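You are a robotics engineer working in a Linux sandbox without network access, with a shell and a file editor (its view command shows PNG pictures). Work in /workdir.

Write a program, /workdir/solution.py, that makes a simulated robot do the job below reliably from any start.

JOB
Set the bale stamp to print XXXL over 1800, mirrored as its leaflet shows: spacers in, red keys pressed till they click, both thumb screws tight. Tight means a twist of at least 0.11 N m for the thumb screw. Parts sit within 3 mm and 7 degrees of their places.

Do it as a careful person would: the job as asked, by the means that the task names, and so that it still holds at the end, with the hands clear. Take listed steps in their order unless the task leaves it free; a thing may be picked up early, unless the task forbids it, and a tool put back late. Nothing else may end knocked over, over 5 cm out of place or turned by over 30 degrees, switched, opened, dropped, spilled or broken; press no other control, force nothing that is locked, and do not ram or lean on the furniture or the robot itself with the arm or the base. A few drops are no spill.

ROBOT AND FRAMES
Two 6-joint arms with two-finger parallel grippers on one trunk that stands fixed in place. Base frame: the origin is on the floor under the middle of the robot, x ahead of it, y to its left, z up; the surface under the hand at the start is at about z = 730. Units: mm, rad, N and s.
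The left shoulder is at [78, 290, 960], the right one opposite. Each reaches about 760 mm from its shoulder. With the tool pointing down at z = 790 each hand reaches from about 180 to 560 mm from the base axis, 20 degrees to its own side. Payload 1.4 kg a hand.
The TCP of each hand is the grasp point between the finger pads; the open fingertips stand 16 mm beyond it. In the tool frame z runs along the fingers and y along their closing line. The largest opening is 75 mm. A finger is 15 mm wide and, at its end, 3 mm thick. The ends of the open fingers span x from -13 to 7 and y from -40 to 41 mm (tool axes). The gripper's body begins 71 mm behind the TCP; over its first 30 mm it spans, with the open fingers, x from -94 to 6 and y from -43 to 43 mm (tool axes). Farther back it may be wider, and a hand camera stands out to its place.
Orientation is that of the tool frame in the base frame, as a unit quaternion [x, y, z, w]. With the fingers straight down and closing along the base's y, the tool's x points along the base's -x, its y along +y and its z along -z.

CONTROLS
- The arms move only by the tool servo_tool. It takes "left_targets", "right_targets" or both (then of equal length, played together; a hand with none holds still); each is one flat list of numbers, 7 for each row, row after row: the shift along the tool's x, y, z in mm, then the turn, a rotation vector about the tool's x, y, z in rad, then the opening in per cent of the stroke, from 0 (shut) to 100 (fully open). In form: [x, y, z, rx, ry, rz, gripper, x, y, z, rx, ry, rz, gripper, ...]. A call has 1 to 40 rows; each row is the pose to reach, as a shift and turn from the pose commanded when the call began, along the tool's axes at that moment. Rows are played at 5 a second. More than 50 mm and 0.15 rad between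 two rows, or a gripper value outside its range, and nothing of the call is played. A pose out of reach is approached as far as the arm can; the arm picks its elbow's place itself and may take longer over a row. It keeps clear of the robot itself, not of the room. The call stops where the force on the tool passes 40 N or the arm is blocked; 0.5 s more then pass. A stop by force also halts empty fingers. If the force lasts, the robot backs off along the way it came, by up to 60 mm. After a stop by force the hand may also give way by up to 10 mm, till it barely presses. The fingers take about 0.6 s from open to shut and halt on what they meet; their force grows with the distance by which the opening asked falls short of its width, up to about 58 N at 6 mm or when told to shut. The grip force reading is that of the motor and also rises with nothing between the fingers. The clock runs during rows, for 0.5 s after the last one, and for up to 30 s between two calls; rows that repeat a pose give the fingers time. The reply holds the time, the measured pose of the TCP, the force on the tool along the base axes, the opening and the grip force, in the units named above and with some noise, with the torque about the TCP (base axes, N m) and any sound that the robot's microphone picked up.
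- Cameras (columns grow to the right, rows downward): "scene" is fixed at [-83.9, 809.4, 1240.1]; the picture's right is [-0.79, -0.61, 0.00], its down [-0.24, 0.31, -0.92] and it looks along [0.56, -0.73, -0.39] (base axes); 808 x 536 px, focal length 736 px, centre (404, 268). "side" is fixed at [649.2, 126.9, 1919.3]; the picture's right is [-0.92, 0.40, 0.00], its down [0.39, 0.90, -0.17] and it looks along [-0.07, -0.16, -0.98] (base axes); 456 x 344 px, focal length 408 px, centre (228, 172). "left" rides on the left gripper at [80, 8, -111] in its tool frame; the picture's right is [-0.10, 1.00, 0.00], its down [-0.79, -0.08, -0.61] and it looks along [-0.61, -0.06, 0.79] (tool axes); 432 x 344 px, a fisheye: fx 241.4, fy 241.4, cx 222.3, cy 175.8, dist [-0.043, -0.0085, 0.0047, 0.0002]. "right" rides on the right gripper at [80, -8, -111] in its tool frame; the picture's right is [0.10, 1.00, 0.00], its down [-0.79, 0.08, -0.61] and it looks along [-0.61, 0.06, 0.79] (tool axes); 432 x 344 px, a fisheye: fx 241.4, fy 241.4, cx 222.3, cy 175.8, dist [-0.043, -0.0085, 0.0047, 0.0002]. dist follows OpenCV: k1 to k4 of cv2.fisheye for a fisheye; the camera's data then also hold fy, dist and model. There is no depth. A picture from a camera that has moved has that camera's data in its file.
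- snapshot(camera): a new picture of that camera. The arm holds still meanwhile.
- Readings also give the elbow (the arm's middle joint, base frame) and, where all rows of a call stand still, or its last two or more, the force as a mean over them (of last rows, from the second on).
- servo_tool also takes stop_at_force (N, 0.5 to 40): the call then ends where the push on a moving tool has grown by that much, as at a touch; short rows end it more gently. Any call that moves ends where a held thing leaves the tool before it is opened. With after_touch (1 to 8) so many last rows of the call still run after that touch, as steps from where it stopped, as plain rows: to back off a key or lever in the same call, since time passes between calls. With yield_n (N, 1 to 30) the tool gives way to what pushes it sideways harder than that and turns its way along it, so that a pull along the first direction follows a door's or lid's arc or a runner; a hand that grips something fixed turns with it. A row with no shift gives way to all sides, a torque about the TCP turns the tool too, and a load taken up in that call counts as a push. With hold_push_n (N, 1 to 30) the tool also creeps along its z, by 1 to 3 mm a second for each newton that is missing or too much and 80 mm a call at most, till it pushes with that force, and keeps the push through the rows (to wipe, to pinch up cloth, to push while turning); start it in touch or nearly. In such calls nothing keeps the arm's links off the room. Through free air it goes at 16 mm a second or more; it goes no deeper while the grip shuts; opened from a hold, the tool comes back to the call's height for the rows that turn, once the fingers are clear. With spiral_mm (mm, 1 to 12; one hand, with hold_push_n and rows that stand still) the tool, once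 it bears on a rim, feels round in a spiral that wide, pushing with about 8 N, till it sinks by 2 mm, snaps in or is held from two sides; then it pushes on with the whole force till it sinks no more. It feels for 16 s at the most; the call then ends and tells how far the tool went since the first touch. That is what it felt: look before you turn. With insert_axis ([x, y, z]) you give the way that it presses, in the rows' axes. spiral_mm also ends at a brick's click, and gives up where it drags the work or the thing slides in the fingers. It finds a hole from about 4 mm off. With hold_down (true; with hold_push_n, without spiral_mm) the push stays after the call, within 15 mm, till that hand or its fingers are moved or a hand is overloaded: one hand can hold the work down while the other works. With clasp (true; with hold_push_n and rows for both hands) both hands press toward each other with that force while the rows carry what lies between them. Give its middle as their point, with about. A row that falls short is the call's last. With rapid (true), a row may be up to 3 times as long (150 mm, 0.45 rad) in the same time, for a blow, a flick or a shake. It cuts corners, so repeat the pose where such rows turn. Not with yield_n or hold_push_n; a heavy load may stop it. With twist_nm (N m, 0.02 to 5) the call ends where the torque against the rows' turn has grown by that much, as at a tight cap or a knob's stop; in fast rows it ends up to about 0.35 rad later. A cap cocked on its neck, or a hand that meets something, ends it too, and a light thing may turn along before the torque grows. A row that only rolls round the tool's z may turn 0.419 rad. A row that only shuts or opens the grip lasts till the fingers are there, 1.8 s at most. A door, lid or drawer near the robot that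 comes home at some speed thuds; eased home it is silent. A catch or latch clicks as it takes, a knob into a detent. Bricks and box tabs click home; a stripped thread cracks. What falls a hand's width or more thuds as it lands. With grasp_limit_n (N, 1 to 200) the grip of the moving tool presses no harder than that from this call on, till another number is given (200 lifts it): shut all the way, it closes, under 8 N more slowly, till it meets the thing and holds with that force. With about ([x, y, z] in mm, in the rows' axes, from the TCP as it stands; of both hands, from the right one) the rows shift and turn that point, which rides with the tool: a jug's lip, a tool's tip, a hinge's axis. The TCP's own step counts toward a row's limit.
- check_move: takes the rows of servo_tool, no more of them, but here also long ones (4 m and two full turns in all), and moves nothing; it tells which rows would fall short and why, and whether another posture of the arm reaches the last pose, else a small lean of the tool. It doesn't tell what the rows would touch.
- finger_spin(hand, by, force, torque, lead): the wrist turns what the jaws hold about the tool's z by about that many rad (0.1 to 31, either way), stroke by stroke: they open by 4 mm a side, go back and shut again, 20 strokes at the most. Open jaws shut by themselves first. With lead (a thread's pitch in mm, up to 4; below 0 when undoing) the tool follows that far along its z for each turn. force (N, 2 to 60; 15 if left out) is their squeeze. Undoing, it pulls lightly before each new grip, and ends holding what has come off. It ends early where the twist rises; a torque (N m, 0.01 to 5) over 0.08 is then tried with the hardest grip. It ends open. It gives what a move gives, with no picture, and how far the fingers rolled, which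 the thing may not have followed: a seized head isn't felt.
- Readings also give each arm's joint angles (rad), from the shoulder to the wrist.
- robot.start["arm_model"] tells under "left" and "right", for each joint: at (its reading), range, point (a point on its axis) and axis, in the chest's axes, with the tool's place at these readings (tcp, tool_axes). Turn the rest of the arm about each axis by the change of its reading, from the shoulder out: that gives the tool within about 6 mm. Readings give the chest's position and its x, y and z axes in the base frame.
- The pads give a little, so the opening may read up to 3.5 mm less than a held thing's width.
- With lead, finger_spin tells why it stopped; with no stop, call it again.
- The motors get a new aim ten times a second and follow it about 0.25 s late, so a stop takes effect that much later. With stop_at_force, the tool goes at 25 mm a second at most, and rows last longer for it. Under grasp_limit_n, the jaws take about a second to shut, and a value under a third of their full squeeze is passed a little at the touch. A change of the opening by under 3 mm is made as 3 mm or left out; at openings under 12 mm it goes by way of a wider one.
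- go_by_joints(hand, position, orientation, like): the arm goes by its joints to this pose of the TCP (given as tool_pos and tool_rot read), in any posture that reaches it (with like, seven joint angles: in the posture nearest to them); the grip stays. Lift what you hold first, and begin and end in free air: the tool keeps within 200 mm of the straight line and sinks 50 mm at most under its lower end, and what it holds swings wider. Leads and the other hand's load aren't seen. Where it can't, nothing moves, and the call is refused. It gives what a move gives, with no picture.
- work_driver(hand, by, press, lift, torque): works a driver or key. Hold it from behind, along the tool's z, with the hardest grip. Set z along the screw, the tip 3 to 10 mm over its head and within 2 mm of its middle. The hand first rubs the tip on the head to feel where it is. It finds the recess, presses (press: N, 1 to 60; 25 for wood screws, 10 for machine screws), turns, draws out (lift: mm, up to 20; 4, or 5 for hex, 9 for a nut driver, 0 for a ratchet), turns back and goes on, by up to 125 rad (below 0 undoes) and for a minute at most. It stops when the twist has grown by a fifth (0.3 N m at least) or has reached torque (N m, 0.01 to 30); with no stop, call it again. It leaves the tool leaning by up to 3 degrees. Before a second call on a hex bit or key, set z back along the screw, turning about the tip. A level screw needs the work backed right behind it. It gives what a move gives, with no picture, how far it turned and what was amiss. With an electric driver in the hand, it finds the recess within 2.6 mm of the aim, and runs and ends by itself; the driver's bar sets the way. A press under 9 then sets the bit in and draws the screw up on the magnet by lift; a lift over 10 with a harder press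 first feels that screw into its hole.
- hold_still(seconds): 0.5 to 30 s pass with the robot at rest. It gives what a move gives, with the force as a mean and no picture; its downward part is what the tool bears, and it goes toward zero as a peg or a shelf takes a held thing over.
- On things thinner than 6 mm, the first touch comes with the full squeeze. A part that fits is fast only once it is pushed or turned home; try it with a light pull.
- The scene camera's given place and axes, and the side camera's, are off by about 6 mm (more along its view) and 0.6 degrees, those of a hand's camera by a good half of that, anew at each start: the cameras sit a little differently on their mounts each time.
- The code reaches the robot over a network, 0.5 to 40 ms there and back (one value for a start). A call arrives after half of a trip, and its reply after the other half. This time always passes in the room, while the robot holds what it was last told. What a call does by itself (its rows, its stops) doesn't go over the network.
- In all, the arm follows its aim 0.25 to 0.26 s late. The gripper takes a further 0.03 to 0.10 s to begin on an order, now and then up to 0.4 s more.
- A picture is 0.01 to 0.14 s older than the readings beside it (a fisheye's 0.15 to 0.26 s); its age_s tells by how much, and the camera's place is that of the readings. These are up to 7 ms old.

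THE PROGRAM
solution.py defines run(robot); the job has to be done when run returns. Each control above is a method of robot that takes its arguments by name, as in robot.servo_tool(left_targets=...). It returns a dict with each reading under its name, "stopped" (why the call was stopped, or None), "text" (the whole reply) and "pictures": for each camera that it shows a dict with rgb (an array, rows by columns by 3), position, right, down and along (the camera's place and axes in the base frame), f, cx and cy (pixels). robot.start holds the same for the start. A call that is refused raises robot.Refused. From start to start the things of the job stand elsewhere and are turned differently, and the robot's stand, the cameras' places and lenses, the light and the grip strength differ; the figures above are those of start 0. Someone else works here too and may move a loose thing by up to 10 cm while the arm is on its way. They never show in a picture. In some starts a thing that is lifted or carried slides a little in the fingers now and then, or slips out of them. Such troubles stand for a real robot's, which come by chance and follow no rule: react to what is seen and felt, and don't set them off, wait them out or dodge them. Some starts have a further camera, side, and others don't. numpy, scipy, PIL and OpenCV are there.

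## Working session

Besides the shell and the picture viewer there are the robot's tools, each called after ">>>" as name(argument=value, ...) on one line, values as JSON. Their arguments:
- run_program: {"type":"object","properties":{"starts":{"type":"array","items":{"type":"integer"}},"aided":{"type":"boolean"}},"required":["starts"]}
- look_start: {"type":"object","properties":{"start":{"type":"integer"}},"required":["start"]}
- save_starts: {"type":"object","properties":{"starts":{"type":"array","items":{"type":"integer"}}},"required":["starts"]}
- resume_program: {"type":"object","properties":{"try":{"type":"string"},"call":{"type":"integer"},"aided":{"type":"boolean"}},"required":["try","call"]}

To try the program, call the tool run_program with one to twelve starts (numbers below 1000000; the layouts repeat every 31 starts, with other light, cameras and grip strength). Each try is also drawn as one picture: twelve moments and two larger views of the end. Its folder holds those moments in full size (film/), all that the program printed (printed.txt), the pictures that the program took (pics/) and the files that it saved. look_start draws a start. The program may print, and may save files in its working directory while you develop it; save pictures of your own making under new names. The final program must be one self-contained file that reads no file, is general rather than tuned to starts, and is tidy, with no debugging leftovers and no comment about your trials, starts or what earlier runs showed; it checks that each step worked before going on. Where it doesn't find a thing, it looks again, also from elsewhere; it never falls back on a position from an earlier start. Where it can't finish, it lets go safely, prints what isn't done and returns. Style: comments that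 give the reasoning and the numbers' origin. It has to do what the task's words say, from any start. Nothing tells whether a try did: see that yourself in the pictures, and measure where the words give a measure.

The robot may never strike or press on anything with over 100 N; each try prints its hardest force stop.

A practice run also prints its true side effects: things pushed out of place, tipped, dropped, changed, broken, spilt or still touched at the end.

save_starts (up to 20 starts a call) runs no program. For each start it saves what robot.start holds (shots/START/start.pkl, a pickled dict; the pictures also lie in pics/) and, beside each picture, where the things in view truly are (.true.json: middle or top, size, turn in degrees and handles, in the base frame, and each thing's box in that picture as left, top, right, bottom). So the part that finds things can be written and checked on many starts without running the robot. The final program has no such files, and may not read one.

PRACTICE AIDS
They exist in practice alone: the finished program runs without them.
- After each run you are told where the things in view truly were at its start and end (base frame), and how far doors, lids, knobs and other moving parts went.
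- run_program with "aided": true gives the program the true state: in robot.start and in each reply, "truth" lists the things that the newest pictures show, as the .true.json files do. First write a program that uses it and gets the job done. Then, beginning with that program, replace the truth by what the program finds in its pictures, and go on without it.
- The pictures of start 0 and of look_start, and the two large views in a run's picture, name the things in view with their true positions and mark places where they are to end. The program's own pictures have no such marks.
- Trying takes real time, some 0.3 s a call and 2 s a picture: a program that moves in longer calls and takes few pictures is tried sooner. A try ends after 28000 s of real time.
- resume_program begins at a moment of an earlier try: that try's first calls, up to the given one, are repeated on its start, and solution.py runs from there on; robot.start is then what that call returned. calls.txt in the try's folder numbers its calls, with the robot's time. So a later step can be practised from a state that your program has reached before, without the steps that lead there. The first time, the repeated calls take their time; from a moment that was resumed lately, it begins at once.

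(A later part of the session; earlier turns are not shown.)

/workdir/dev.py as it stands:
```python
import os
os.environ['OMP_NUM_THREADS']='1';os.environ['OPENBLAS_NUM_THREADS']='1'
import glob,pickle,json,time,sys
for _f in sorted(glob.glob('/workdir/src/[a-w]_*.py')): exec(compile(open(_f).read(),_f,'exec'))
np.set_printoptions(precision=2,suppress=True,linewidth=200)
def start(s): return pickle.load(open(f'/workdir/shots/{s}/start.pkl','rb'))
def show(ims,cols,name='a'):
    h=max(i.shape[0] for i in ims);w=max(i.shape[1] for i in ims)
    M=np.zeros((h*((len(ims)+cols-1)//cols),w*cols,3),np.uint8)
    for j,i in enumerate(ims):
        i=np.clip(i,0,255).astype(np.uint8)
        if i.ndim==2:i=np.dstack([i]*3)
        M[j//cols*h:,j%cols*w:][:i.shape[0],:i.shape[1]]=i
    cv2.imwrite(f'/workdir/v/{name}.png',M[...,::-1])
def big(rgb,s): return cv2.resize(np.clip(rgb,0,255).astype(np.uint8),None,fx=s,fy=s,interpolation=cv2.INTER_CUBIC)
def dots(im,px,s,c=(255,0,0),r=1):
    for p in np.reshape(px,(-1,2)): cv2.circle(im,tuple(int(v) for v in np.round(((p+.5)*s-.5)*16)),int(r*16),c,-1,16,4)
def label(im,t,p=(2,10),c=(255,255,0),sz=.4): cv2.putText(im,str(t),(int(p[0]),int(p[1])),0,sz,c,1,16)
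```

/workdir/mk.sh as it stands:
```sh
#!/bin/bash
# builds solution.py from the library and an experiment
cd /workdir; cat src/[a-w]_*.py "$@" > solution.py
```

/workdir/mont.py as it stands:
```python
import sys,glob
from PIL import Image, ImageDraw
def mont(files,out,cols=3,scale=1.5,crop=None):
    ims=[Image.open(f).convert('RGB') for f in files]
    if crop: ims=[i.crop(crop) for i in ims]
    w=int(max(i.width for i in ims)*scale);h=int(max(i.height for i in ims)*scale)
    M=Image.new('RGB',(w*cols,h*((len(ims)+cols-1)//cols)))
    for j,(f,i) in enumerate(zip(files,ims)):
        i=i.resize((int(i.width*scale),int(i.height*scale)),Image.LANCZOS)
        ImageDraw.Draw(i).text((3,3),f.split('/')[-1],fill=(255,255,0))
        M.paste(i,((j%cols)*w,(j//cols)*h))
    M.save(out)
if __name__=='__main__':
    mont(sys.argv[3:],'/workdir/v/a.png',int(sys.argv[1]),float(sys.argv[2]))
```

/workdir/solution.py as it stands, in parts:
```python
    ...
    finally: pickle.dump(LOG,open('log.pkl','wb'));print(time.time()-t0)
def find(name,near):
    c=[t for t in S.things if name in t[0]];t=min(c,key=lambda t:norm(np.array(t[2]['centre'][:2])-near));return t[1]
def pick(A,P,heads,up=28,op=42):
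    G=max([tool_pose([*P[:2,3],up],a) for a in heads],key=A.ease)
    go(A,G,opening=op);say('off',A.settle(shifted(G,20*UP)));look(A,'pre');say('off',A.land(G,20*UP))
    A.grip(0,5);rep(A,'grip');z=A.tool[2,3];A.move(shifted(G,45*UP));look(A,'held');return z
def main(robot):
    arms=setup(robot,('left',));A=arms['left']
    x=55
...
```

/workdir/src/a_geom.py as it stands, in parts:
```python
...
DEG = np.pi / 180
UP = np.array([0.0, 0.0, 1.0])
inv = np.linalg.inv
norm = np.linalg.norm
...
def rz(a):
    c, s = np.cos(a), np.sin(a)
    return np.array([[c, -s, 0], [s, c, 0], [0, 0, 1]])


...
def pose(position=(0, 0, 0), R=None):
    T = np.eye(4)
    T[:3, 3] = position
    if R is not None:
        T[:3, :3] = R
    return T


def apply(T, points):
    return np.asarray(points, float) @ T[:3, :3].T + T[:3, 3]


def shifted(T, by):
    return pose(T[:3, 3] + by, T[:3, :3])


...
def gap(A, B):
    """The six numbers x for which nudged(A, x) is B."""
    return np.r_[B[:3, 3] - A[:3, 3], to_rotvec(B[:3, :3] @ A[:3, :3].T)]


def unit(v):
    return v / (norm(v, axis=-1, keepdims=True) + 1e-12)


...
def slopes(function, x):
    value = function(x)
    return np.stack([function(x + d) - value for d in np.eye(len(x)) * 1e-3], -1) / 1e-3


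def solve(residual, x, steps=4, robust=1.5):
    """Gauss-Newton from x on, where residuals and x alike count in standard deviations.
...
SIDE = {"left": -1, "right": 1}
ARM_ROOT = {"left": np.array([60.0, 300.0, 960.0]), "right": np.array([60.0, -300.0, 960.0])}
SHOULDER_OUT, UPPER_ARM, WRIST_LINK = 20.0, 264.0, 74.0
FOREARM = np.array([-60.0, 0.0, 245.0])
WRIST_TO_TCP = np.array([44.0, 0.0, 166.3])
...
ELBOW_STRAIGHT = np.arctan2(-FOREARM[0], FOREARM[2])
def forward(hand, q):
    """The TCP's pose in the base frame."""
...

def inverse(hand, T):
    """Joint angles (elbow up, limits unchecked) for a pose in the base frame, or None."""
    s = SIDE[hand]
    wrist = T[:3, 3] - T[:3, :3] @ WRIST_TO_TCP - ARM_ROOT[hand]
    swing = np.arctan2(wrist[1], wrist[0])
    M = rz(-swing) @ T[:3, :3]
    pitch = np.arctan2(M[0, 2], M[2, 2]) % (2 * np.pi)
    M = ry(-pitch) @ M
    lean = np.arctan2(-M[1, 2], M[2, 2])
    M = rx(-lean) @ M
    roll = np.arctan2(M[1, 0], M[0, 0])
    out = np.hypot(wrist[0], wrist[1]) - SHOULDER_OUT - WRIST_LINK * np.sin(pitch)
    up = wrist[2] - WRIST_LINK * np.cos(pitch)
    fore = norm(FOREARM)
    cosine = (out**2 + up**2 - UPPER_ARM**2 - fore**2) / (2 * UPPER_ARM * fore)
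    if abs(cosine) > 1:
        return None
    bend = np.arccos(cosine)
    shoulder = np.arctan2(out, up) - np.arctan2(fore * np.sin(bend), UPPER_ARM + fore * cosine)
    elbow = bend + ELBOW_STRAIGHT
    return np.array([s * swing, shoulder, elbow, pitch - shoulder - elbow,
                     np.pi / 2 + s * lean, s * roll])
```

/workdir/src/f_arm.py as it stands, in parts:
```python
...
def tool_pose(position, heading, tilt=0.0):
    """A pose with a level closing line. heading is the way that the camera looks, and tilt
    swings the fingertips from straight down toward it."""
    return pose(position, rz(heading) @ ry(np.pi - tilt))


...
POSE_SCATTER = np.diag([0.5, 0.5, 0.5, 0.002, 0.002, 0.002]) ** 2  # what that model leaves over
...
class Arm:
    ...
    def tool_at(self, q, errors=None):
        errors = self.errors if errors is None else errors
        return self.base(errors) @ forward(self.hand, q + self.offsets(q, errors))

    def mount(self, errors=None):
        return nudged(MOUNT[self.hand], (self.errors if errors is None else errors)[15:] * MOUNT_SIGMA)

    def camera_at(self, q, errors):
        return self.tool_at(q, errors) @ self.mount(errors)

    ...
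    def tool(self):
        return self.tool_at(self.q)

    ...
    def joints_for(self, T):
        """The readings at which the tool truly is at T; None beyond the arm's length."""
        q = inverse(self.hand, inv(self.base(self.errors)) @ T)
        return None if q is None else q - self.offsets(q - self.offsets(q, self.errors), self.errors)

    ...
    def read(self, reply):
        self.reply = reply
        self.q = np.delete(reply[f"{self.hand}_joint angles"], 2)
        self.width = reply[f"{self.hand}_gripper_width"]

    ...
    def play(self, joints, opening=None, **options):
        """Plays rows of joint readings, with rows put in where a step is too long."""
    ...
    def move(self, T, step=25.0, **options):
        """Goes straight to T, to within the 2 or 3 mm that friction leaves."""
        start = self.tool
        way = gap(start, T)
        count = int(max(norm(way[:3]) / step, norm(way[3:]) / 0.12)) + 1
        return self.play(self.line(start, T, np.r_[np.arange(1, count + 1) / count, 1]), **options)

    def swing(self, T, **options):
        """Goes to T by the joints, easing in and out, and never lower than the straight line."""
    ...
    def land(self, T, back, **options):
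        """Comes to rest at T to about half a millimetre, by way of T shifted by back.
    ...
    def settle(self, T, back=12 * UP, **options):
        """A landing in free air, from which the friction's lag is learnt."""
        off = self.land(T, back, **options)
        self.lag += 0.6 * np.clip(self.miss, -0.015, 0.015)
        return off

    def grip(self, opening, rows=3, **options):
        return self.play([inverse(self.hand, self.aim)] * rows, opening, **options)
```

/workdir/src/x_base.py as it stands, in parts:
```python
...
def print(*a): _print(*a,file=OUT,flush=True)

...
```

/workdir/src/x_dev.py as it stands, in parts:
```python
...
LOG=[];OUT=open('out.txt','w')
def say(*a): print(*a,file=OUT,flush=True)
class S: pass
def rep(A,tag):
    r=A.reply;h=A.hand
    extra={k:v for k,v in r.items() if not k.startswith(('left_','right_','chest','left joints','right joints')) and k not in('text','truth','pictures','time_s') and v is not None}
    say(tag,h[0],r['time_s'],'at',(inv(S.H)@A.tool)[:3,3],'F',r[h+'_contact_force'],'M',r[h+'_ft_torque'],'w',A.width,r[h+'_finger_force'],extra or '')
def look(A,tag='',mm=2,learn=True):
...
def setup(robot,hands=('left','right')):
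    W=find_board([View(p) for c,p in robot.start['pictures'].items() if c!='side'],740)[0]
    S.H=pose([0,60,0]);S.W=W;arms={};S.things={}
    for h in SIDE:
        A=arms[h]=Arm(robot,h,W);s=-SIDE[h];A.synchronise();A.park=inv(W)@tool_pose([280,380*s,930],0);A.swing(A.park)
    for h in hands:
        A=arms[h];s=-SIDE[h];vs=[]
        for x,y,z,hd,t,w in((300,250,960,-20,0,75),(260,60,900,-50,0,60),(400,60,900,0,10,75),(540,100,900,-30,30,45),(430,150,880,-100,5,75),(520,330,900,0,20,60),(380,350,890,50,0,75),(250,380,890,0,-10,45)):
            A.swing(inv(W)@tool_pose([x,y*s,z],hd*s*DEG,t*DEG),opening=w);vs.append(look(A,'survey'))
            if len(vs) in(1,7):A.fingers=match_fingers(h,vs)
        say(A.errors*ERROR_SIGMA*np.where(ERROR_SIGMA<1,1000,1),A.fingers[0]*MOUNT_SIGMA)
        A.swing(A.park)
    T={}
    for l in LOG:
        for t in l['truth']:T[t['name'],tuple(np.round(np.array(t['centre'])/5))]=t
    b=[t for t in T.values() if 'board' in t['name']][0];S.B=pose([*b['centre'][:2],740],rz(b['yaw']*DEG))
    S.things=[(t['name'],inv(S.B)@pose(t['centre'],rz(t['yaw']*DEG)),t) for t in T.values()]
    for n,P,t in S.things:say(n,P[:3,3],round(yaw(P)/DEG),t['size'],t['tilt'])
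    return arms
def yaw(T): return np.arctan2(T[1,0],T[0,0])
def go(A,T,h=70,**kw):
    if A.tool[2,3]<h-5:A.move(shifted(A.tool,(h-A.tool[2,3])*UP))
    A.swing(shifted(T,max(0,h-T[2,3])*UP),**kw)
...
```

View /workdir/v/a.png

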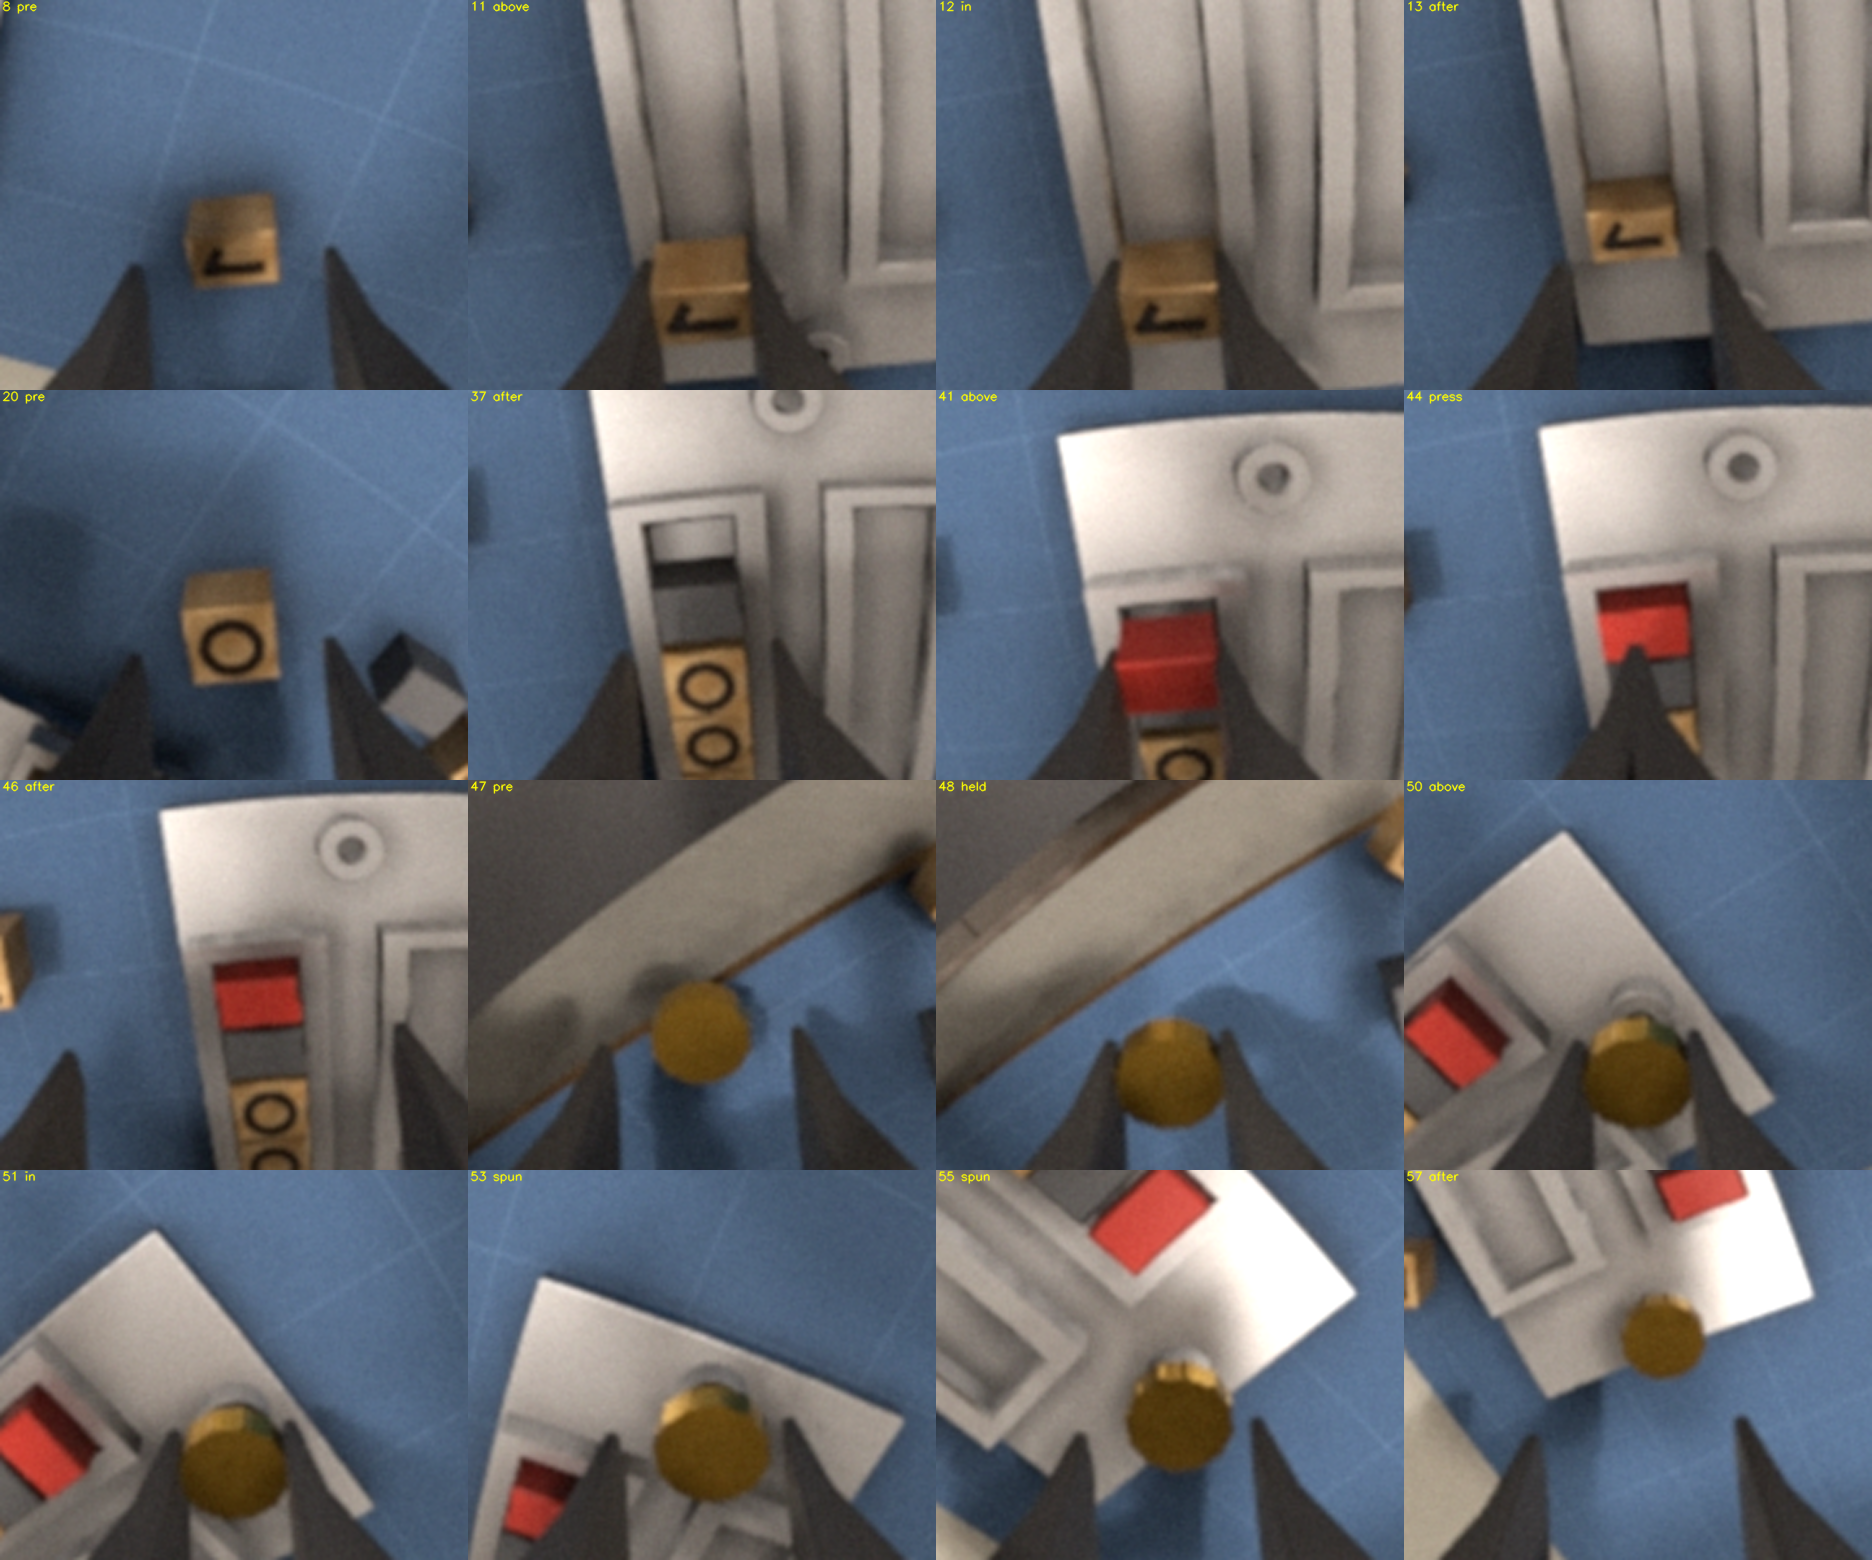

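```bash
cd /workdir && cat > t9.py <<'EOF'
from dev import *
np.set_printoptions(precision=0)
class R: pass
def mkarm(h,W):
    r=R();r.start={h+'_joint angles':[0]*7,h+'_gripper_width':75};return Arm(r,h,W)
def torq(h,q):
    return slopes(lambda q:1.2*apply(forward(h,q),[-30,0,-110])[2]*9.81e-3,q)
if __name__=='__main__':
  L=pickle.load(open('runs/010_start12/log.pkl','rb'))
  A=mkarm('left',pose([385,100,740],rz(-np.pi/2)))
  Ws=[np.linalg.cholesky(inv(inv(l['inf']+1e-6*np.eye(6))+POSE_SCATTER)).T for l in L]
  e,_=solve(lambda e:np.concatenate([W@gap(A.camera_at(l['q'],e),l['C']) for l,W in zip(L,Ws)]),A.errors,8,3);A.errors=e
  for k,l in enumerate(L):
    q=A.joints_for(l['C']@inv(A.mount()))
    print(k,l['tag'].ljust(7),(q-l['q'])*1e3,'tq',(torq('left',l['q'])[3:5]*100),'pitch %.2f'%l['q'][1:4].sum(),gap(A.tool_at(l['q']),l['C']@inv(A.mount()))[:3].round(1).tolist())
EOF
python3 t9.py
```

```text
0 survey  [-7.  0. -2.  2. -2. -8.] tq [16.  2.] pitch 3.14 [-1.7, 0.3, 0.4]
1 survey  [-5.  1.  0.  7. -4. -6.] tq [20.  1.] pitch 3.16 [-2.2, -0.2, -0.1]
2 survey  [ -1.  -2.  -1.   4.  -5. -13.] tq [-7. -1.] pitch 3.01 [-0.6, -0.6, 1.3]
3 survey  [-4.  2. -5.  3. -8. -2.] tq [-60.  -0.] pitch 2.64 [-0.3, 0.6, 0.4]
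4 survey  [-3.  8. -8.  5.  3.  4.] tq [ 2. 12.] pitch 3.12 [-1.3, 1.2, -0.8]
5 survey  [ -0.   9. -14.   9.  -2.  -5.] tq [-35.   1.] pitch 2.81 [-0.0, 1.2, -0.2]
6 survey  [ 1.  7. -7.  5. -2. -4.] tq [15. -8.] pitch 3.15 [0.5, 0.5, -0.3]
7 survey  [-2.  2. -2.  0. -2.  3.] tq [43.  9.] pitch 3.32 [0.1, 0.2, -0.2]
8 pre     [-0. -0. -1.  5. -0.  2.] tq [15. -5.] pitch 3.14 [0.1, -0.8, 0.6]
9 held    [-0.  7. -9. -0. -1.  1.] tq [16. -6.] pitch 3.15 [0.1, 2.0, -1.1]
10 above   [-1. -3.  5. -4. -3. -1.] tq [11. 14.] pitch 3.15 [0.1, -0.3, 0.2]
11 above   [-1. -3.  4. -1. -2. -1.] tq [11. 14.] pitch 3.15 [-0.7, -0.3, 0.2]
12 in      [-1. -4.  7. -6. -3. -2.] tq [11. 14.] pitch 3.15 [-0.4, -0.2, 0.0]
13 after   [ -2.   0.   7. -11.  -2.  -1.] tq [11. 14.] pitch 3.15 [-0.2, 0.4, -1.9]
14 pre     [-1. -2.  3.  0. -4. -1.] tq [16.  9.] pitch 3.15 [-0.5, -0.7, -0.0]
15 held    [-2.  3. -4. -7. -4. -1.] tq [16.  9.] pitch 3.15 [2.1, 1.8, -0.6]
16 above   [-1. -0.  4. -2. -3. -2.] tq [11. 15.] pitch 3.15 [-0.5, -0.7, -0.8]
17 above   [-1. -2.  5. -4. -3. -2.] tq [11. 15.] pitch 3.15 [-0.2, -0.3, -0.3]
18 in      [-1. -1.  2. -2. -3. -2.] tq [11. 15.] pitch 3.15 [-0.0, -0.1, -0.1]
19 after   [-3.  2.  3. -8. -1. -1.] tq [11. 15.] pitch 3.15 [-0.5, 1.3, -1.5]
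20 pre     [-0. -0. -2.  4. -0.  1.] tq [  7. -14.] pitch 3.15 [0.0, 0.1, 0.7]
21 held    [ -1.   5.  -1. -12.  -2.  -1.] tq [  6. -14.] pitch 3.15 [1.3, 2.3, -1.4]
22 above   [-1. -3.  1.  1. -3. -1.] tq [10. 15.] pitch 3.15 [0.1, -0.2, 1.0]
23 above   [-2. -1.  0. -1. -1. -1.] tq [11. 15.] pitch 3.15 [-0.3, 0.6, 0.4]
24 in      [-0. -1.  3. -1. -1. -2.] tq [10. 15.] pitch 3.14 [-0.3, -0.5, -0.2]
25 after   [-1.  4.  2. -9. -0. -1.] tq [10. 15.] pitch 3.15 [0.1, 0.8, -2.1]
26 pre     [ 0. -1. -0.  6. -0.  0.] tq [  7. -14.] pitch 3.15 [0.4, -1.0, 0.5]
27 held    [-1.  3. -2. -8. -2. -1.] tq [  7. -14.] pitch 3.15 [-1.0, 2.0, -0.6]
28 above   [ 1. -0.  1.  2.  1.  0.] tq [10. 15.] pitch 3.15 [-0.1, -0.8, -0.1]
29 above   [ 2. -0. -1.  1.  1.  0.] tq [10. 15.] pitch 3.15 [0.4, -0.2, 0.3]
30 in      [ 2. -1. -0.  1.  2.  0.] tq [10. 15.] pitch 3.15 [0.3, -0.2, 0.6]
31 after   [ 1.  4. -2. -1.  2. -0.] tq [10. 16.] pitch 3.15 [0.5, 0.3, -1.0]
32 pre     [ 1. -3.  2.  1.  1.  1.] tq [16. -7.] pitch 3.15 [0.0, -0.5, 0.6]
33 held    [ -3.   2.   0. -10.   1.  -1.] tq [16. -7.] pitch 3.15 [0.1, 2.4, -1.0]
34 above   [ 2. -2. -2.  5.  0.  2.] tq [10. 15.] pitch 3.15 [0.7, -0.7, 1.2]
35 above   [ 1.  0. -3.  5.  2.  0.] tq [ 9. 15.] pitch 3.15 [-0.1, -0.0, 0.7]
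36 in      [ 1. -0. -1.  2.  3.  0.] tq [10. 15.] pitch 3.15 [-0.2, 0.1, 0.5]
37 after   [ 1.  5. -4. -4.  2.  1.] tq [ 9. 16.] pitch 3.15 [1.1, 1.3, -0.9]
38 pre     [ 1. -5.  9. -2.  3.  1.] tq [  9. -13.] pitch 3.15 [-1.3, -1.0, 0.1]
39 held    [ -1.  -0.   3. -11.  -0.  -2.] tq [  9. -14.] pitch 3.15 [1.2, 1.4, -0.6]
40 above   [ 1.  1. -1.  2.  2.  1.] tq [ 9. 16.] pitch 3.15 [-0.2, -0.4, -0.0]
41 above   [ 0. -1. -2.  4.  3.  1.] tq [ 9. 15.] pitch 3.15 [-0.4, -0.1, 0.8]
42 in      [ 2. -1. -2.  2.  3.  1.] tq [ 9. 15.] pitch 3.15 [0.7, 0.3, 1.0]
43 after   [ 1.  7. -6. -6.  4.  2.] tq [ 9. 16.] pitch 3.15 [1.0, 2.1, -1.4]
44 press   [ 1.  0. -1.  3.  3.  1.] tq [ 9. 15.] pitch 3.15 [-0.1, -0.2, 0.3]
45 pressed [  0.   2. -15.  11.  -5.   2.] tq [14. 17.] pitch 3.18 [2.0, 1.8, 2.0]
46 after   [ 1.  3. -2.  1.  0.  1.] tq [10. 16.] pitch 3.15 [0.5, -0.1, -0.5]
47 pre     [ 3. -1.  4. -2.  2.  1.] tq [18. -4.] pitch 3.15 [-0.5, -0.9, -0.4]
48 held    [-1.  3. -4. -7.  1.  2.] tq [17. -4.] pitch 3.15 [2.0, 2.2, -0.2]
49 above   [ 2. -2.  5. -2.  2.  0.] tq [17.  5.] pitch 3.15 [0.1, -1.1, -0.3]
50 above   [ 2. -2.  1.  1.  2.  2.] tq [17.  5.] pitch 3.15 [0.6, -0.5, 0.6]
51 in      [ 2. -3.  3. -0.  2.  2.] tq [18.  5.] pitch 3.15 [0.4, -0.4, 0.6]
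52 in      [ 1. -6.  2.  1.  1.  0.] tq [18.  5.] pitch 3.15 [0.3, 0.4, 2.2]
53 spun    [-2. -1.  2.  0.  2.  0.] tq [14. 12.] pitch 3.15 [-1.4, -0.4, -0.2]
54 spun    [ 0. -0.  3. -3.  2. -1.] tq [ 5. 18.] pitch 3.15 [-0.4, -0.4, -0.6]
55 spun    [-2. -0. -0.  5.  1.  1.] tq [ 11. -12.] pitch 3.15 [-1.1, -0.6, 0.2]
56 spun    [-0.  0. -1.  3. -0.  1.] tq [  6. -15.] pitch 3.16 [-0.1, -0.5, 0.2]
57 after   [-1.  1. -1.  4. -0.  1.] tq [  6. -15.] pitch 3.16 [-0.6, -0.8, -0.3]
```

```bash
cd /workdir && python3 - <<'EOF'
s=open('/workdir/src/x_dev.py').read()
s=s.replace("A.swing(inv(W)@tool_pose([x,y*s,z],hd*s*DEG,t*DEG),opening=w);","G=inv(W)@tool_pose([x,y*s,z],hd*s*DEG,t*DEG);A.swing(shifted(G,12*UP),opening=w);A.settle(G);")
s=s.replace("((300,250,960,-20,0,75),(260,60,900,-50,0,60),(400,60,900,0,10,75),(540,100,900,-30,30,45),(430,150,880,-100,5,75),(520,330,900,0,20,60),(380,350,890,50,0,75),(250,380,890,0,-10,45))","((300,250,960,-20,0,75),(260,60,900,-50,0,60),(540,100,900,-30,30,45),(430,150,880,-100,5,75))").replace("in(1,7)","in(1,4)")
s=s.replace("    for n,P,t in S.things:say(n,P[:3,3],round(yaw(P)/DEG),t['size'],t['tilt'])\n","")
s+='''
def find(name,near):
    c=[t for t in S.things if name in t[0]];t=min(c,key=lambda t:norm(np.array(t[2]['centre'][:2])-near));return t[1]
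def pick(A,P,heads,up=28,op=42):
    G=max([tool_pose([*P[:2,3],up],a) for a in heads],key=A.ease)
    go(A,G,opening=op);A.settle(shifted(G,20*UP));look(A,'pre');A.land(G,20*UP)
    A.grip(0,5);rep(A,'grip');z=A.tool[2,3];A.move(shifted(G,45*UP));return z
'''
open('/workdir/src/x_dev.py','w').write(s)
EOF
cat > src/x5.py <<'EOF'
FR=np.array([1,5,3,9,7,8])*1e-3
def main(robot):
    arms=setup(robot,('left',));A=arms['left']
    P=find('screw',(221,90));z=pick(A,P,[60*DEG],up=29)
    G=lambda h,hd=150:S.H@tool_pose([-86,0,z+h],hd*DEG)
    go(A,G(0));A.settle(G(22));look(A,'above')
    say('in',A.land(G(13),21*UP));rep(A,'in');h=13.5;Y0=yaw(S.H)
    for k in range(16):
        if k: A.swing(G(h+12));A.land(G(h),12*UP);A.grip(0,4)
        for a in (150,90,30):
            Q=np.array([A.joints_for(G(h-.3,hd)) for hd in np.linspace(a,a-60,9)]);F=Q+FR*np.tanh(np.gradient(Q,axis=0)/.002)
            A.play(list(F[1:])+[F[-1]]*2);r=A.reply;say('  ',(inv(S.H)@A.tool)[:3,3],r['left_contact_force'],r['left_ft_torque'],(1e3*(A.q-Q[-1])).round(),r.get('heard',''),r['stopped'] or '',A.width)
        A.grip(38);A.settle(G(h+8,-30));v=look(A,'spun')
        t=min([t for t in v.truth if 'screw' in t['name']],key=lambda t:norm(np.array(t['centre'][:2])-[445,186]));say(k,t['centre'],t['yaw'],t['tilt'],t['foot_top_z'])
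        h=t['centre'][2]-751
        if abs(yaw(S.H)-Y0)>.3:break
    G=S.H@tool_pose([5,0,9.5+16.5],0);go(A,G,opening=48);A.land(G,25*UP);rep(A,'walls');A.grip(0,5);rep(A,'walls');A.move(shifted(G,50*UP),step=8);rep(A,'lifted');A.settle(shifted(G,35*UP));rep(A,'lifted');LOG.append(dict(pic=robot.snapshot(camera='scene')['pictures']['scene'],tag='scene'))
    G=shifted(G,[-60,0,0]);A.land(G,30*UP);A.grip(48);A.move(shifted(G,70*UP));S.H=shifted(S.H,[-60,0,0]);look(A,'end',10)
EOF
./mk.sh src/x_dev.py src/x5.py
```

```text
(no output)
```

>>> run_program(starts=[12], aided=true)

```text
start 12: the program crashed; ended at 37 s after 17 calls; force stops 0; side effects: none; picture: runs/011_start12/film.png
truly, at the start (base frame, mm): letter x type middle [229.0, 168.0, 752.0], turned -63.0 degrees; letter x type middle [447.0, 389.0, 752.0], turned 156.0 degrees; letter x type middle [306.0, 400.0, 752.0], turned 128.0 degrees; letter l type middle [528.0, 126.0, 752.0], turned -122.0 degrees; spacer block middle [271.0, 144.0, 750.0], turned 75.0 degrees; figure one type middle [476.0, 273.0, 752.0], turned -156.0 degrees; figure eight type middle [274.0, 80.0, 752.0], turned 103.0 degrees; figure nought type middle [372.0, 374.0, 752.0], turned 93.0 degrees; figure nought type middle [334.0, 71.0, 752.0], turned 39.0 degrees; spacer block middle [321.0, 126.0, 750.0], turned 1.0 degrees; locking key middle [454.0, -109.0, 751.0], turned -159.0 degrees; locking key middle [279.0, -63.0, 751.0], turned 10.0 degrees; thumb screw middle [526.0, -69.0, 751.0], turned 62.0 degrees; thumb screw middle [221.0, 90.0, 751.0], turned -76.0 degrees; figure seven type middle [270.0, 226.0, 752.0], turned -85.0 degrees; letter m type middle [335.0, 164.0, 752.0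], turned -95.0 degrees
truly, at the end (base frame, mm): letter x type middle [229.0, 168.0, 752.0], turned -63.0 degrees; letter x type middle [447.0, 389.0, 752.0], turned 156.0 degrees; letter x type middle [306.0, 400.0, 752.0], turned 128.0 degrees; letter l type middle [528.0, 126.0, 752.0], turned -122.0 degrees; spacer block middle [271.0, 144.0, 750.0], turned 75.0 degrees; figure one type middle [476.0, 273.0, 752.0], turned -156.0 degrees; figure eight type middle [274.0, 80.0, 752.0], turned 103.0 degrees; figure nought type middle [372.0, 374.0, 752.0], turned 93.0 degrees; figure nought type middle [334.0, 71.0, 752.0], turned 39.0 degrees; spacer block middle [321.0, 126.0, 750.0], turned 1.0 degrees; locking key middle [454.0, -109.0, 751.0], turned -159.0 degrees; locking key middle [279.0, -63.0, 751.0], turned 10.0 degrees; thumb screw middle [526.0, -69.0, 751.0], turned 62.0 degrees; thumb screw middle [221.0, 90.0, 751.0], turned -76.0 degrees; small square tray middle [320.0, -390.0, 741.0], turned -90.0 degrees; spare label bundle middle [285.0, -278.0, 742.0], turned -84.0 degrees
19.041284561157227
Traceback (most recent call last):
  File "solution.py", line 782, in run
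    try: main(robot)
         ~~~~^^^^^^^
  File "solution.py", line 793, in main
    arms=setup(robot,('left',));A=arms['left']
  File "solution.py", line 773, in setup
    b=[t for t in T.values() if 'board' in t['name']][0];S.B=pose([*b['centre'][:2],740],rz(b['yaw']*DEG))
      ~~~~~~~~~~~~~~~~~~~~~~~~~~~~~~~~~~~~~~~~~~~~~~~^^^
IndexError: list index out of range
```

```bash
cd /workdir && cat $(ls -d runs/* | tail -1)/out.txt | cut -c1-230
```

```text
look 0 survey [-1.05  9.63 -1.85] 0.81 0.68 [-0.35 60.4   0.49]
look 1 survey [-1.18  0.54 -0.72] 0.46 0.71 [-0.96 59.46  0.16]
look 2 survey [2.36 0.23 0.81] 0.70 0.52 [-0.6  61.16 -0.19]
look 3 survey [0.81 0.15 0.1 ] 0.73 0.90 [-1.03 60.43  0.06]
[  9.38   3.08  -2.54   2.79  -8.71   1.28  -3.17  -0.74 -12.14  10.86 -23.69  22.11   0.91  -5.17  -0.19  -0.97   2.12   3.99   3.8    2.31   1.78] [-1.06  2.3   3.9   0.    0.    0.  ]
```

```bash
cd /workdir && python3 - <<'EOF'
s=open('/workdir/src/x_dev.py').read()
s=s.replace("b=[t for t in T.values() if 'board' in t['name']][0];S.B=pose([*b['centre'][:2],740],rz(b['yaw']*DEG))","S.B=pose([round((W[0,3]-35)/50)*50+35,round(W[1,3]/50)*50,740],rz(-np.pi/2))")
open('/workdir/src/x_dev.py','w').write(s)
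EOF
./mk.sh src/x_dev.py src/x5.py
```

```text
(no output)
```

>>> run_program(starts=[12], aided=true)

```text
start 12: the program ran to its end; ended at 485 s after 194 calls; force stops 0; side effects: none; picture: runs/012_start12/film.png
truly, at the start (base frame, mm): letter x type middle [229.0, 168.0, 752.0], turned -63.0 degrees; letter x type middle [447.0, 389.0, 752.0], turned 156.0 degrees; letter x type middle [306.0, 400.0, 752.0], turned 128.0 degrees; letter l type middle [528.0, 126.0, 752.0], turned -122.0 degrees; spacer block middle [271.0, 144.0, 750.0], turned 75.0 degrees; figure one type middle [476.0, 273.0, 752.0], turned -156.0 degrees; figure eight type middle [274.0, 80.0, 752.0], turned 103.0 degrees; figure nought type middle [372.0, 374.0, 752.0], turned 93.0 degrees; figure nought type middle [334.0, 71.0, 752.0], turned 39.0 degrees; spacer block middle [321.0, 126.0, 750.0], turned 1.0 degrees; locking key middle [454.0, -109.0, 751.0], turned -159.0 degrees; locking key middle [279.0, -63.0, 751.0], turned 10.0 degrees; thumb screw middle [526.0, -69.0, 751.0], turned 62.0 degrees; thumb screw middle [221.0, 90.0, 751.0], turned -76.0 degrees; figure seven type middle [270.0, 226.0, 752.0], turned -85.0 degrees; letter m type middle [335.0, 164.0, 752.0], turned -95.0 degrees
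truly, at the end (base frame, mm): letter x type middle [205.0, 333.0, 740.0], turned -164.0 degrees; letter x type middle [612.0, 317.0, 741.0], turned 38.0 degrees; letter x type middle [332.0, 465.0, 740.0], turned -22.0 degrees; letter l type middle [528.0, 126.0, 752.0], turned -122.0 degrees; spacer block middle [658.0, 356.0, 741.0], turned 143.0 degrees; figure one type middle [575.0, 219.0, 737.0], turned -148.0 degrees; figure eight type middle [638.0, 337.0, 740.0], turned -146.0 degrees; figure nought type middle [567.0, 451.0, 741.0], turned 80.0 degrees; figure nought type middle [675.0, 347.0, 741.0], turned -137.0 degrees; spacer block middle [626.0, 279.0, 741.0], turned -124.0 degrees; locking key middle [454.0, -109.0, 751.0], turned -159.0 degrees; locking key middle [279.0, -63.0, 751.0], turned 10.0 degrees; thumb screw middle [526.0, -69.0, 751.0], turned 62.0 degrees; thumb screw middle [433.0, 215.0, 760.0], turned 140.0 degrees; blue work board middle [385.0, 100.0, 742.0], turned -90.0 degrees; stamp type holder middle [535.0, 288.0, 749.0], turned 36.0 degrees
358.1789081096649
```

```bash
cd /workdir && tail -n +6 $(ls -d runs/* | tail -1)/out.txt | cut -c1-230
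```

```text
look 4 pre [-0.89 -1.34  0.85] 0.78 0.74 [-0.88 58.56 -0.01]
grip l 48.7 at [  11.   -223.57   28.59] F [0.4, -0.8, 3.9] M [0.0, 0.0, 0.0] w 23.2 54.8 
look 5 above [-0.56  0.83  1.27] 0.45 0.76 [-0.33 60.47  0.03]
in [-0.52 -0.44  1.51]
in l 60.0 at [-86.52  -0.44  43.09] F [-0.2, -0.2, 4.4] M [0.22, 0.05, -0.03] w 23.2 54.3 
   [-85.58  -0.37  43.51] [4.0, -1.6, 5.4] [0.21, 0.13, 0.04] [-0. -1. -5. 10. -1.  9.]   23.2
   [-85.08   0.1   43.68] [2.5, -0.7, 4.3] [0.01, 0.03, 0.08] [ 0. -6.  2. -1. -2.  7.]   23.2
   [-86.51   0.02  43.2 ] [0.3, -0.5, 3.2] [-0.14, -0.04, 0.02] [-1. -9.  9. -9.  1.  6.]   23.2
look 6 spun [ 0.92 -1.16 -0.03] 0.74 0.79 [-0.58 60.17 -0.07]
0 [445.0, 186.0, 766.0] -165.0 0 [755.0, 777.0]
   [-85.99  -1.29  43.87] [0.8, -1.6, 2.6] [0.21, 0.08, 0.06] [-1. -2.  2.  4. -3.  7.]   23.6
   [-84.73   0.13  44.17] [3.4, -1.8, 2.4] [0.09, 0.4, 0.04] [ 2. -4.  3. -4. -0.  3.]   23.4
   [-86.09   0.52  44.15] [3.2, -0.7, 1.6] [0.05, 0.4, 0.02] [  0.  -6.   8. -10.   3.  -0.]   23.4
look 7 spun [ 1.48 -0.55  0.04] 0.74 0.64 [-0.68 60.48 -0.07]
1 [445.0, 186.0, 765.0] 20.0 0 [754.0, 776.0]
   [-85.38  -0.31  43.44] [-0.7, -0.7, 2.5] [0.15, 0.08, 0.01] [-0. -1. -2.  6. -1. 12.]   23.6
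   [-84.28  -0.57  43.19] [3.1, -1.5, 4.9] [-0.04, 0.31, 0.07] [ 2. -7.  8. -6. -5.  2.]   23.6
   [-85.4   -0.15  43.52] [-0.3, -0.5, 4.4] [-0.19, -0.1, 0.01] [ 2. -1. -3.  4. -0. 15.]   23.6
look 8 spun [1.15 0.04 0.19] 0.74 0.74 [-0.7  60.56 -0.07]
2 [445.0, 186.0, 765.0] -156.0 0 [754.0, 776.0]
   [-84.58  -0.72  42.52] [-1.0, 0.0, 0.8] [0.09, 0.02, 0.01] [ 2.  2. -3.  5. -0. 13.]   23.7
   [-83.81   0.11  42.46] [1.3, -1.8, 3.0] [-0.05, -0.04, 0.04] [ 3. -0. -1. -3. -3. 11.]   23.7
   [-84.3    0.05  42.99] [0.2, -2.6, 0.0] [0.0, 0.13, 0.06] [ 2. -2. -1. -1. -4.  6.]   23.7
look 9 spun [ 0.97 -0.3   0.15] 0.72 0.67 [-0.56 60.69 -0.28]
3 [446.0, 186.0, 764.0] 26.0 0 [753.0, 775.0]
   [-84.5   -0.29  40.8 ] [-2.2, 0.3, 1.8] [0.09, -0.02, 0.06] [ 2.  3. -3.  2. -1.  8.]   23.7
   [-84.16   0.29  40.37] [1.5, -1.0, 1.7] [0.01, -0.01, 0.04] [ 3.  3. -3. -3. -1.  8.]   23.7
   [-85.85   0.75  41.01] [2.9, -1.3, 0.9] [-0.04, 0.31, 0.04] [-1. -1.  3. -7. -3.  1.]   23.7
look 10 spun [ 0.22 -0.18 -0.  ] 0.75 0.71 [-0.63 61.02 -0.57]
4 [447.0, 186.0, 764.0] -153.0 0 [753.0, 775.0]
   [-84.43   0.1   41.08] [-1.0, -0.1, 0.8] [0.17, 0.24, 0.01] [ 2. -0.  1. -3. -0. 10.]   23.7
   [-83.9    0.58  41.42] [0.8, -1.3, 3.4] [-0.08, -0.16, 0.04] [ 1. -1. -1. -5. -5. 12.]   23.7
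   [-85.09  -0.71  41.2 ] [2.1, -0.6, 0.8] [-0.01, 0.35, 0.05] [-0. -3.  4. -3. -8.  0.]   23.7
look 11 spun [ 0.22 -0.23  0.1 ] 0.77 0.79 [-0.8  61.07 -0.56]
5 [447.0, 186.0, 763.0] 28.0 0 [752.0, 774.0]
   [-85.06   0.69  40.18] [1.4, -1.2, 2.6] [0.23, 0.1, 0.04] [ 1. -0.  0. -3.  1. 14.]   23.6
   [-84.2    0.86  40.07] [1.7, -2.0, 2.9] [0.0, -0.19, 0.03] [-0. -0. -0. -7. -7.  9.]   23.6
   [-84.19  -1.03  39.94] [0.6, -0.2, 1.7] [-0.1, 0.07, 0.06] [ 2.  0. -0.  1. -8.  8.]   23.6
look 12 spun [ 0.3  -0.36  0.28] 0.77 0.58 [-0.95 60.87 -0.53]
6 [446.0, 186.0, 763.0] -143.0 0 [752.0, 774.0]
   [-85.41   0.74  40.69] [-1.8, -0.4, 2.1] [0.21, 0.04, 0.04] [-1.  3. -7.  5. -2. 10.]   23.4
   [-84.27   0.77  40.65] [2.4, -0.8, 2.6] [0.04, -0.05, 0.06] [ 0.  0. -4. -1. -7.  5.]   23.4
   [-84.79  -0.39  40.73] [-1.1, -0.6, 3.5] [-0.15, -0.16, 0.05] [ -1.   1.  -6.   6. -10.   9.]   23.4
look 13 spun [0.98 0.7  0.69] 0.77 0.70 [-1.09 61.03 -0.38]
7 [446.0, 187.0, 762.0] 41.0 0 [751.0, 773.0]
   [-84.37   0.51  39.42] [-1.5, 0.2, 0.2] [0.13, 0.04, 0.01] [ 2. -1. -0. -3. -1. 13.]   23.2
   [-84.1    1.25  39.61] [0.0, -1.5, 2.9] [-0.05, -0.15, 0.06] [ 1. -0. -2. -5. -5.  7.]   23.2
   [-84.43  -0.19  39.44] [0.8, -1.6, 1.8] [-0.08, 0.05, -0.03] [ 1. -1.  0. -2. -8.  4.]   23.2
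look 14 spun [0.08 0.15 0.32] 0.77 0.59 [-1.13 61.12 -0.4 ]
8 [446.0, 187.0, 762.0] -138.0 0 [751.0, 773.0]
   [-84.18   0.49  40.06] [-1.4, -0.4, 2.3] [0.05, -0.04, 0.03] [  2.   4. -11.   9.  -1.  12.]   23.1
   [-84.82   0.43  39.99] [0.2, -1.6, 2.7] [0.07, -0.13, 0.04] [-1. -4.  2. -5. -7.  8.]   23.1
   [-84.84  -0.46  39.92] [0.0, -1.8, 4.6] [-0.04, 0.11, 0.03] [-0. -7.  7. -7. -7. -2.]   23.1
look 15 spun [ 0.65 -0.4   0.03] 0.77 0.68 [-1.25 60.94 -0.39]
9 [446.0, 187.0, 761.0] 44.0 0 [750.0, 772.0]
   [-84.44  -1.07  38.59] [0.0, -0.5, 1.6] [0.15, 0.19, 0.04] [ 2.  2. -4.  8. -2. 13.]   23.1
   [-84.56   0.09  38.96] [0.5, -1.4, 3.7] [-0.03, -0.26, 0.07] [ 1.  2. -7.  6. -3. 11.]   23.1
   [-84.76  -0.1   39.14] [1.7, -1.1, 3.6] [-0.13, 0.08, 0.03] [ 1. -5.  4. -6. -5.  8.]   23.1
look 16 spun [ 0.43 -0.16 -0.07] 0.74 0.71 [-1.42 60.96 -0.47]
10 [446.0, 187.0, 761.0] -135.0 0 [750.0, 772.0]
   [-84.11   0.26  39.15] [0.6, -1.4, 3.5] [0.12, 0.13, 0.04] [ 3. -0. -3.  2. -2.  9.]   23.6
   [-83.39   0.75  39.53] [2.3, -1.2, 4.4] [-0.02, -0.17, 0.04] [ 2.  0. -7.  3. -7. 12.]   23.6
   [-84.5   -1.12  39.03] [1.4, -1.4, 3.5] [-0.04, 0.1, 0.03] [ 2. -5.  4. -1. -7.  1.]   23.6
look 17 spun [0.13 0.12 0.19] 0.77 0.73 [-1.52 60.94 -0.4 ]
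11 [446.0, 187.0, 760.0] 53.0 0 [749.0, 771.0]
   [-85.08   1.    37.57] [-0.5, 0.8, 1.7] [-0.03, -0.01, 0.46] [-2.  0. -2.  1.  3. 47.]   23.7
   [-83.86  -0.49  38.11] [-0.6, -1.3, 1.4] [0.1, -0.17, 0.6] [-1.  0. -6. -0. -3. 63.]   23.7
   [-80.86  -4.23  37.67] [-1.9, -3.6, 5.3] [0.04, 0.01, 0.24] [  2.  -8.   6.   0. -35.  27.]   22.1
look 18 spun [ 0.25 -0.47  0.19] 0.68 0.02 [-1.52 60.94 -0.4 ]
12 [445.0, 188.0, 760.0] -60.0 0 [749.0, 771.0]
   [-85.29  -3.15  37.83] [-2.8, 0.5, 1.6] [0.0, -0.09, 0.51] [-2. -4.  7.  8. -1. 50.]   23.7
   [-89.47  -5.74  38.16] [-1.1, 1.2, 0.4] [-0.15, -0.18, 0.45] [-3.  0.  0. 21. 11. 51.]   23.2
   [-97.55  -5.13  39.21] [0.3, 3.6, -0.2] [-0.1, -0.24, 0.54] [-6. -1.  1. 25. 37. 61.]   23.2
look 19 spun [0.15 0.27 0.46] 0.79 0.01 [-1.52 60.94 -0.4 ]
13 [444.0, 207.0, 760.0] 144.0 0 [749.0, 771.0]
   [-86.69  -2.64  38.28] [-1.3, 0.9, 0.3] [-0.01, 0.01, 0.0] [ 0.  0. -2. 15. -1. -4.]   0.0
   [-84.29  -1.26  35.88] [2.1, -0.8, -0.4] [0.03, 0.03, 0.06] [ 2.  5. -4.  4. -7.  4.]   0.0
   [-85.4   -0.8   36.39] [1.3, -1.5, -0.9] [-0.03, 0.02, 0.04] [-1. -0.  3. -3. -8. -0.]   0.0
look 20 spun [0.18 0.4  0.83] 0.79 0.01 [-1.52 60.94 -0.4 ]
14 [435.0, 214.0, 760.0] 140.0 0 [749.0, 771.0]
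   [-87.28  -2.5   38.14] [-2.4, 0.3, 0.1] [0.01, 0.03, 0.01] [ 0. -2.  2. 11.  4.  1.]   0.0
   [-86.81   0.16  36.47] [2.5, -0.8, -1.2] [0.03, 0.03, 0.01] [-0.  2.  0. -1.  4. -3.]   0.0
   [-87.78  -0.22  36.97] [2.3, -0.9, 0.2] [0.0, 0.01, 0.03] [-3. -3.  8. -7.  2. -3.]   0.0
look 21 spun [ 0.27 -0.09  0.42] 0.79 0.01 [-1.52 60.94 -0.4 ]
15 [433.0, 215.0, 760.0] 140.0 0 [749.0, 771.0]
walls l 471.2 at [ 5.81  0.55 22.07] F [-0.4, 1.0, 0.3] M [0.04, 0.0, 0.02] w 48.0 0.0 
walls l 473.2 at [ 5.44  0.02 19.55] F [0.1, -0.1, 0.1] M [0.05, 0.03, -0.04] w 0.0 39.5 
lifted l 475.5 at [ 5.16 -0.36 72.32] F [0.6, -0.2, -0.9] M [-0.01, -0.01, 0.03] w 0.0 39.4 
lifted l 478.2 at [ 5.2   0.88 55.89] F [-1.1, 0.5, 0.5] M [0.04, 0.05, 0.02] w 0.0 39.2 
look 23 end [ 1.86  3.   -1.66] 0.77 0.03 [-61.52  60.94  -0.4 ]
```

```bash
cd /workdir && python3 - <<'EOF'
s=open('src/a_geom.py').read()
i=s.index('def inverse(')
s=s[:i]+'''def inverse(hand, T):
    """Joint angles (elbow up, limits unchecked) for poses (..., 4, 4) in the base frame.

    Beyond the arm's length the elbow comes out straight.
    """
    s, R = SIDE[hand], T[..., :3, :3]
    x, y, z = np.moveaxis(T[..., :3, 3] - R @ WRIST_TO_TCP - ARM_ROOT[hand], -1, 0)
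    swing = np.arctan2(y, x)
    # The tool's axes as seen from the plane that the arm bends in.
    cos, sin = np.cos(swing)[..., None], np.sin(swing)[..., None]
    outward, across = cos * R[..., 0, :] + sin * R[..., 1, :], cos * R[..., 1, :] - sin * R[..., 0, :]
    pitch = np.arctan2(outward[..., 2], R[..., 2, 2]) % (2 * np.pi)
    lean = -np.arcsin(np.clip(across[..., 2], -1, 1))
    roll = np.arctan2(across[..., 0], across[..., 1])
    out = np.hypot(x, y) - SHOULDER_OUT - WRIST_LINK * np.sin(pitch)
    up = z - WRIST_LINK * np.cos(pitch)
    fore = norm(FOREARM)
    cosine = np.clip((out**2 + up**2 - UPPER_ARM**2 - fore**2) / (2 * UPPER_ARM * fore), -1, 1)
    bend = np.arccos(cosine)
    shoulder = np.arctan2(out, up) - np.arctan2(fore * np.sin(bend), UPPER_ARM + fore * cosine)
    elbow = bend + ELBOW_STRAIGHT
    return np.stack([s * swing, shoulder, elbow, pitch - shoulder - elbow,
                     np.pi / 2 + s * lean, s * roll], -1)


'''
s=s.replace('''def unit(v):''','''def yaw_of(T):
    return np.arctan2(T[1, 0], T[0, 0])


def wrapped(angle, period=2 * np.pi):
    return (angle + period / 2) % period - period / 2


def unit(v):''')
open('src/a_geom.py','w').write(s)
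EOF
python3 mont.py 3 0.8 shots/3/pics/000_scene.png shots/7/pics/000_scene.png shots/12/pics/000_scene.png shots/17/pics/000_scene.png shots/6/pics/000_scene.png shots/28/pics/000_scene.png
```

```text
(no output)
```

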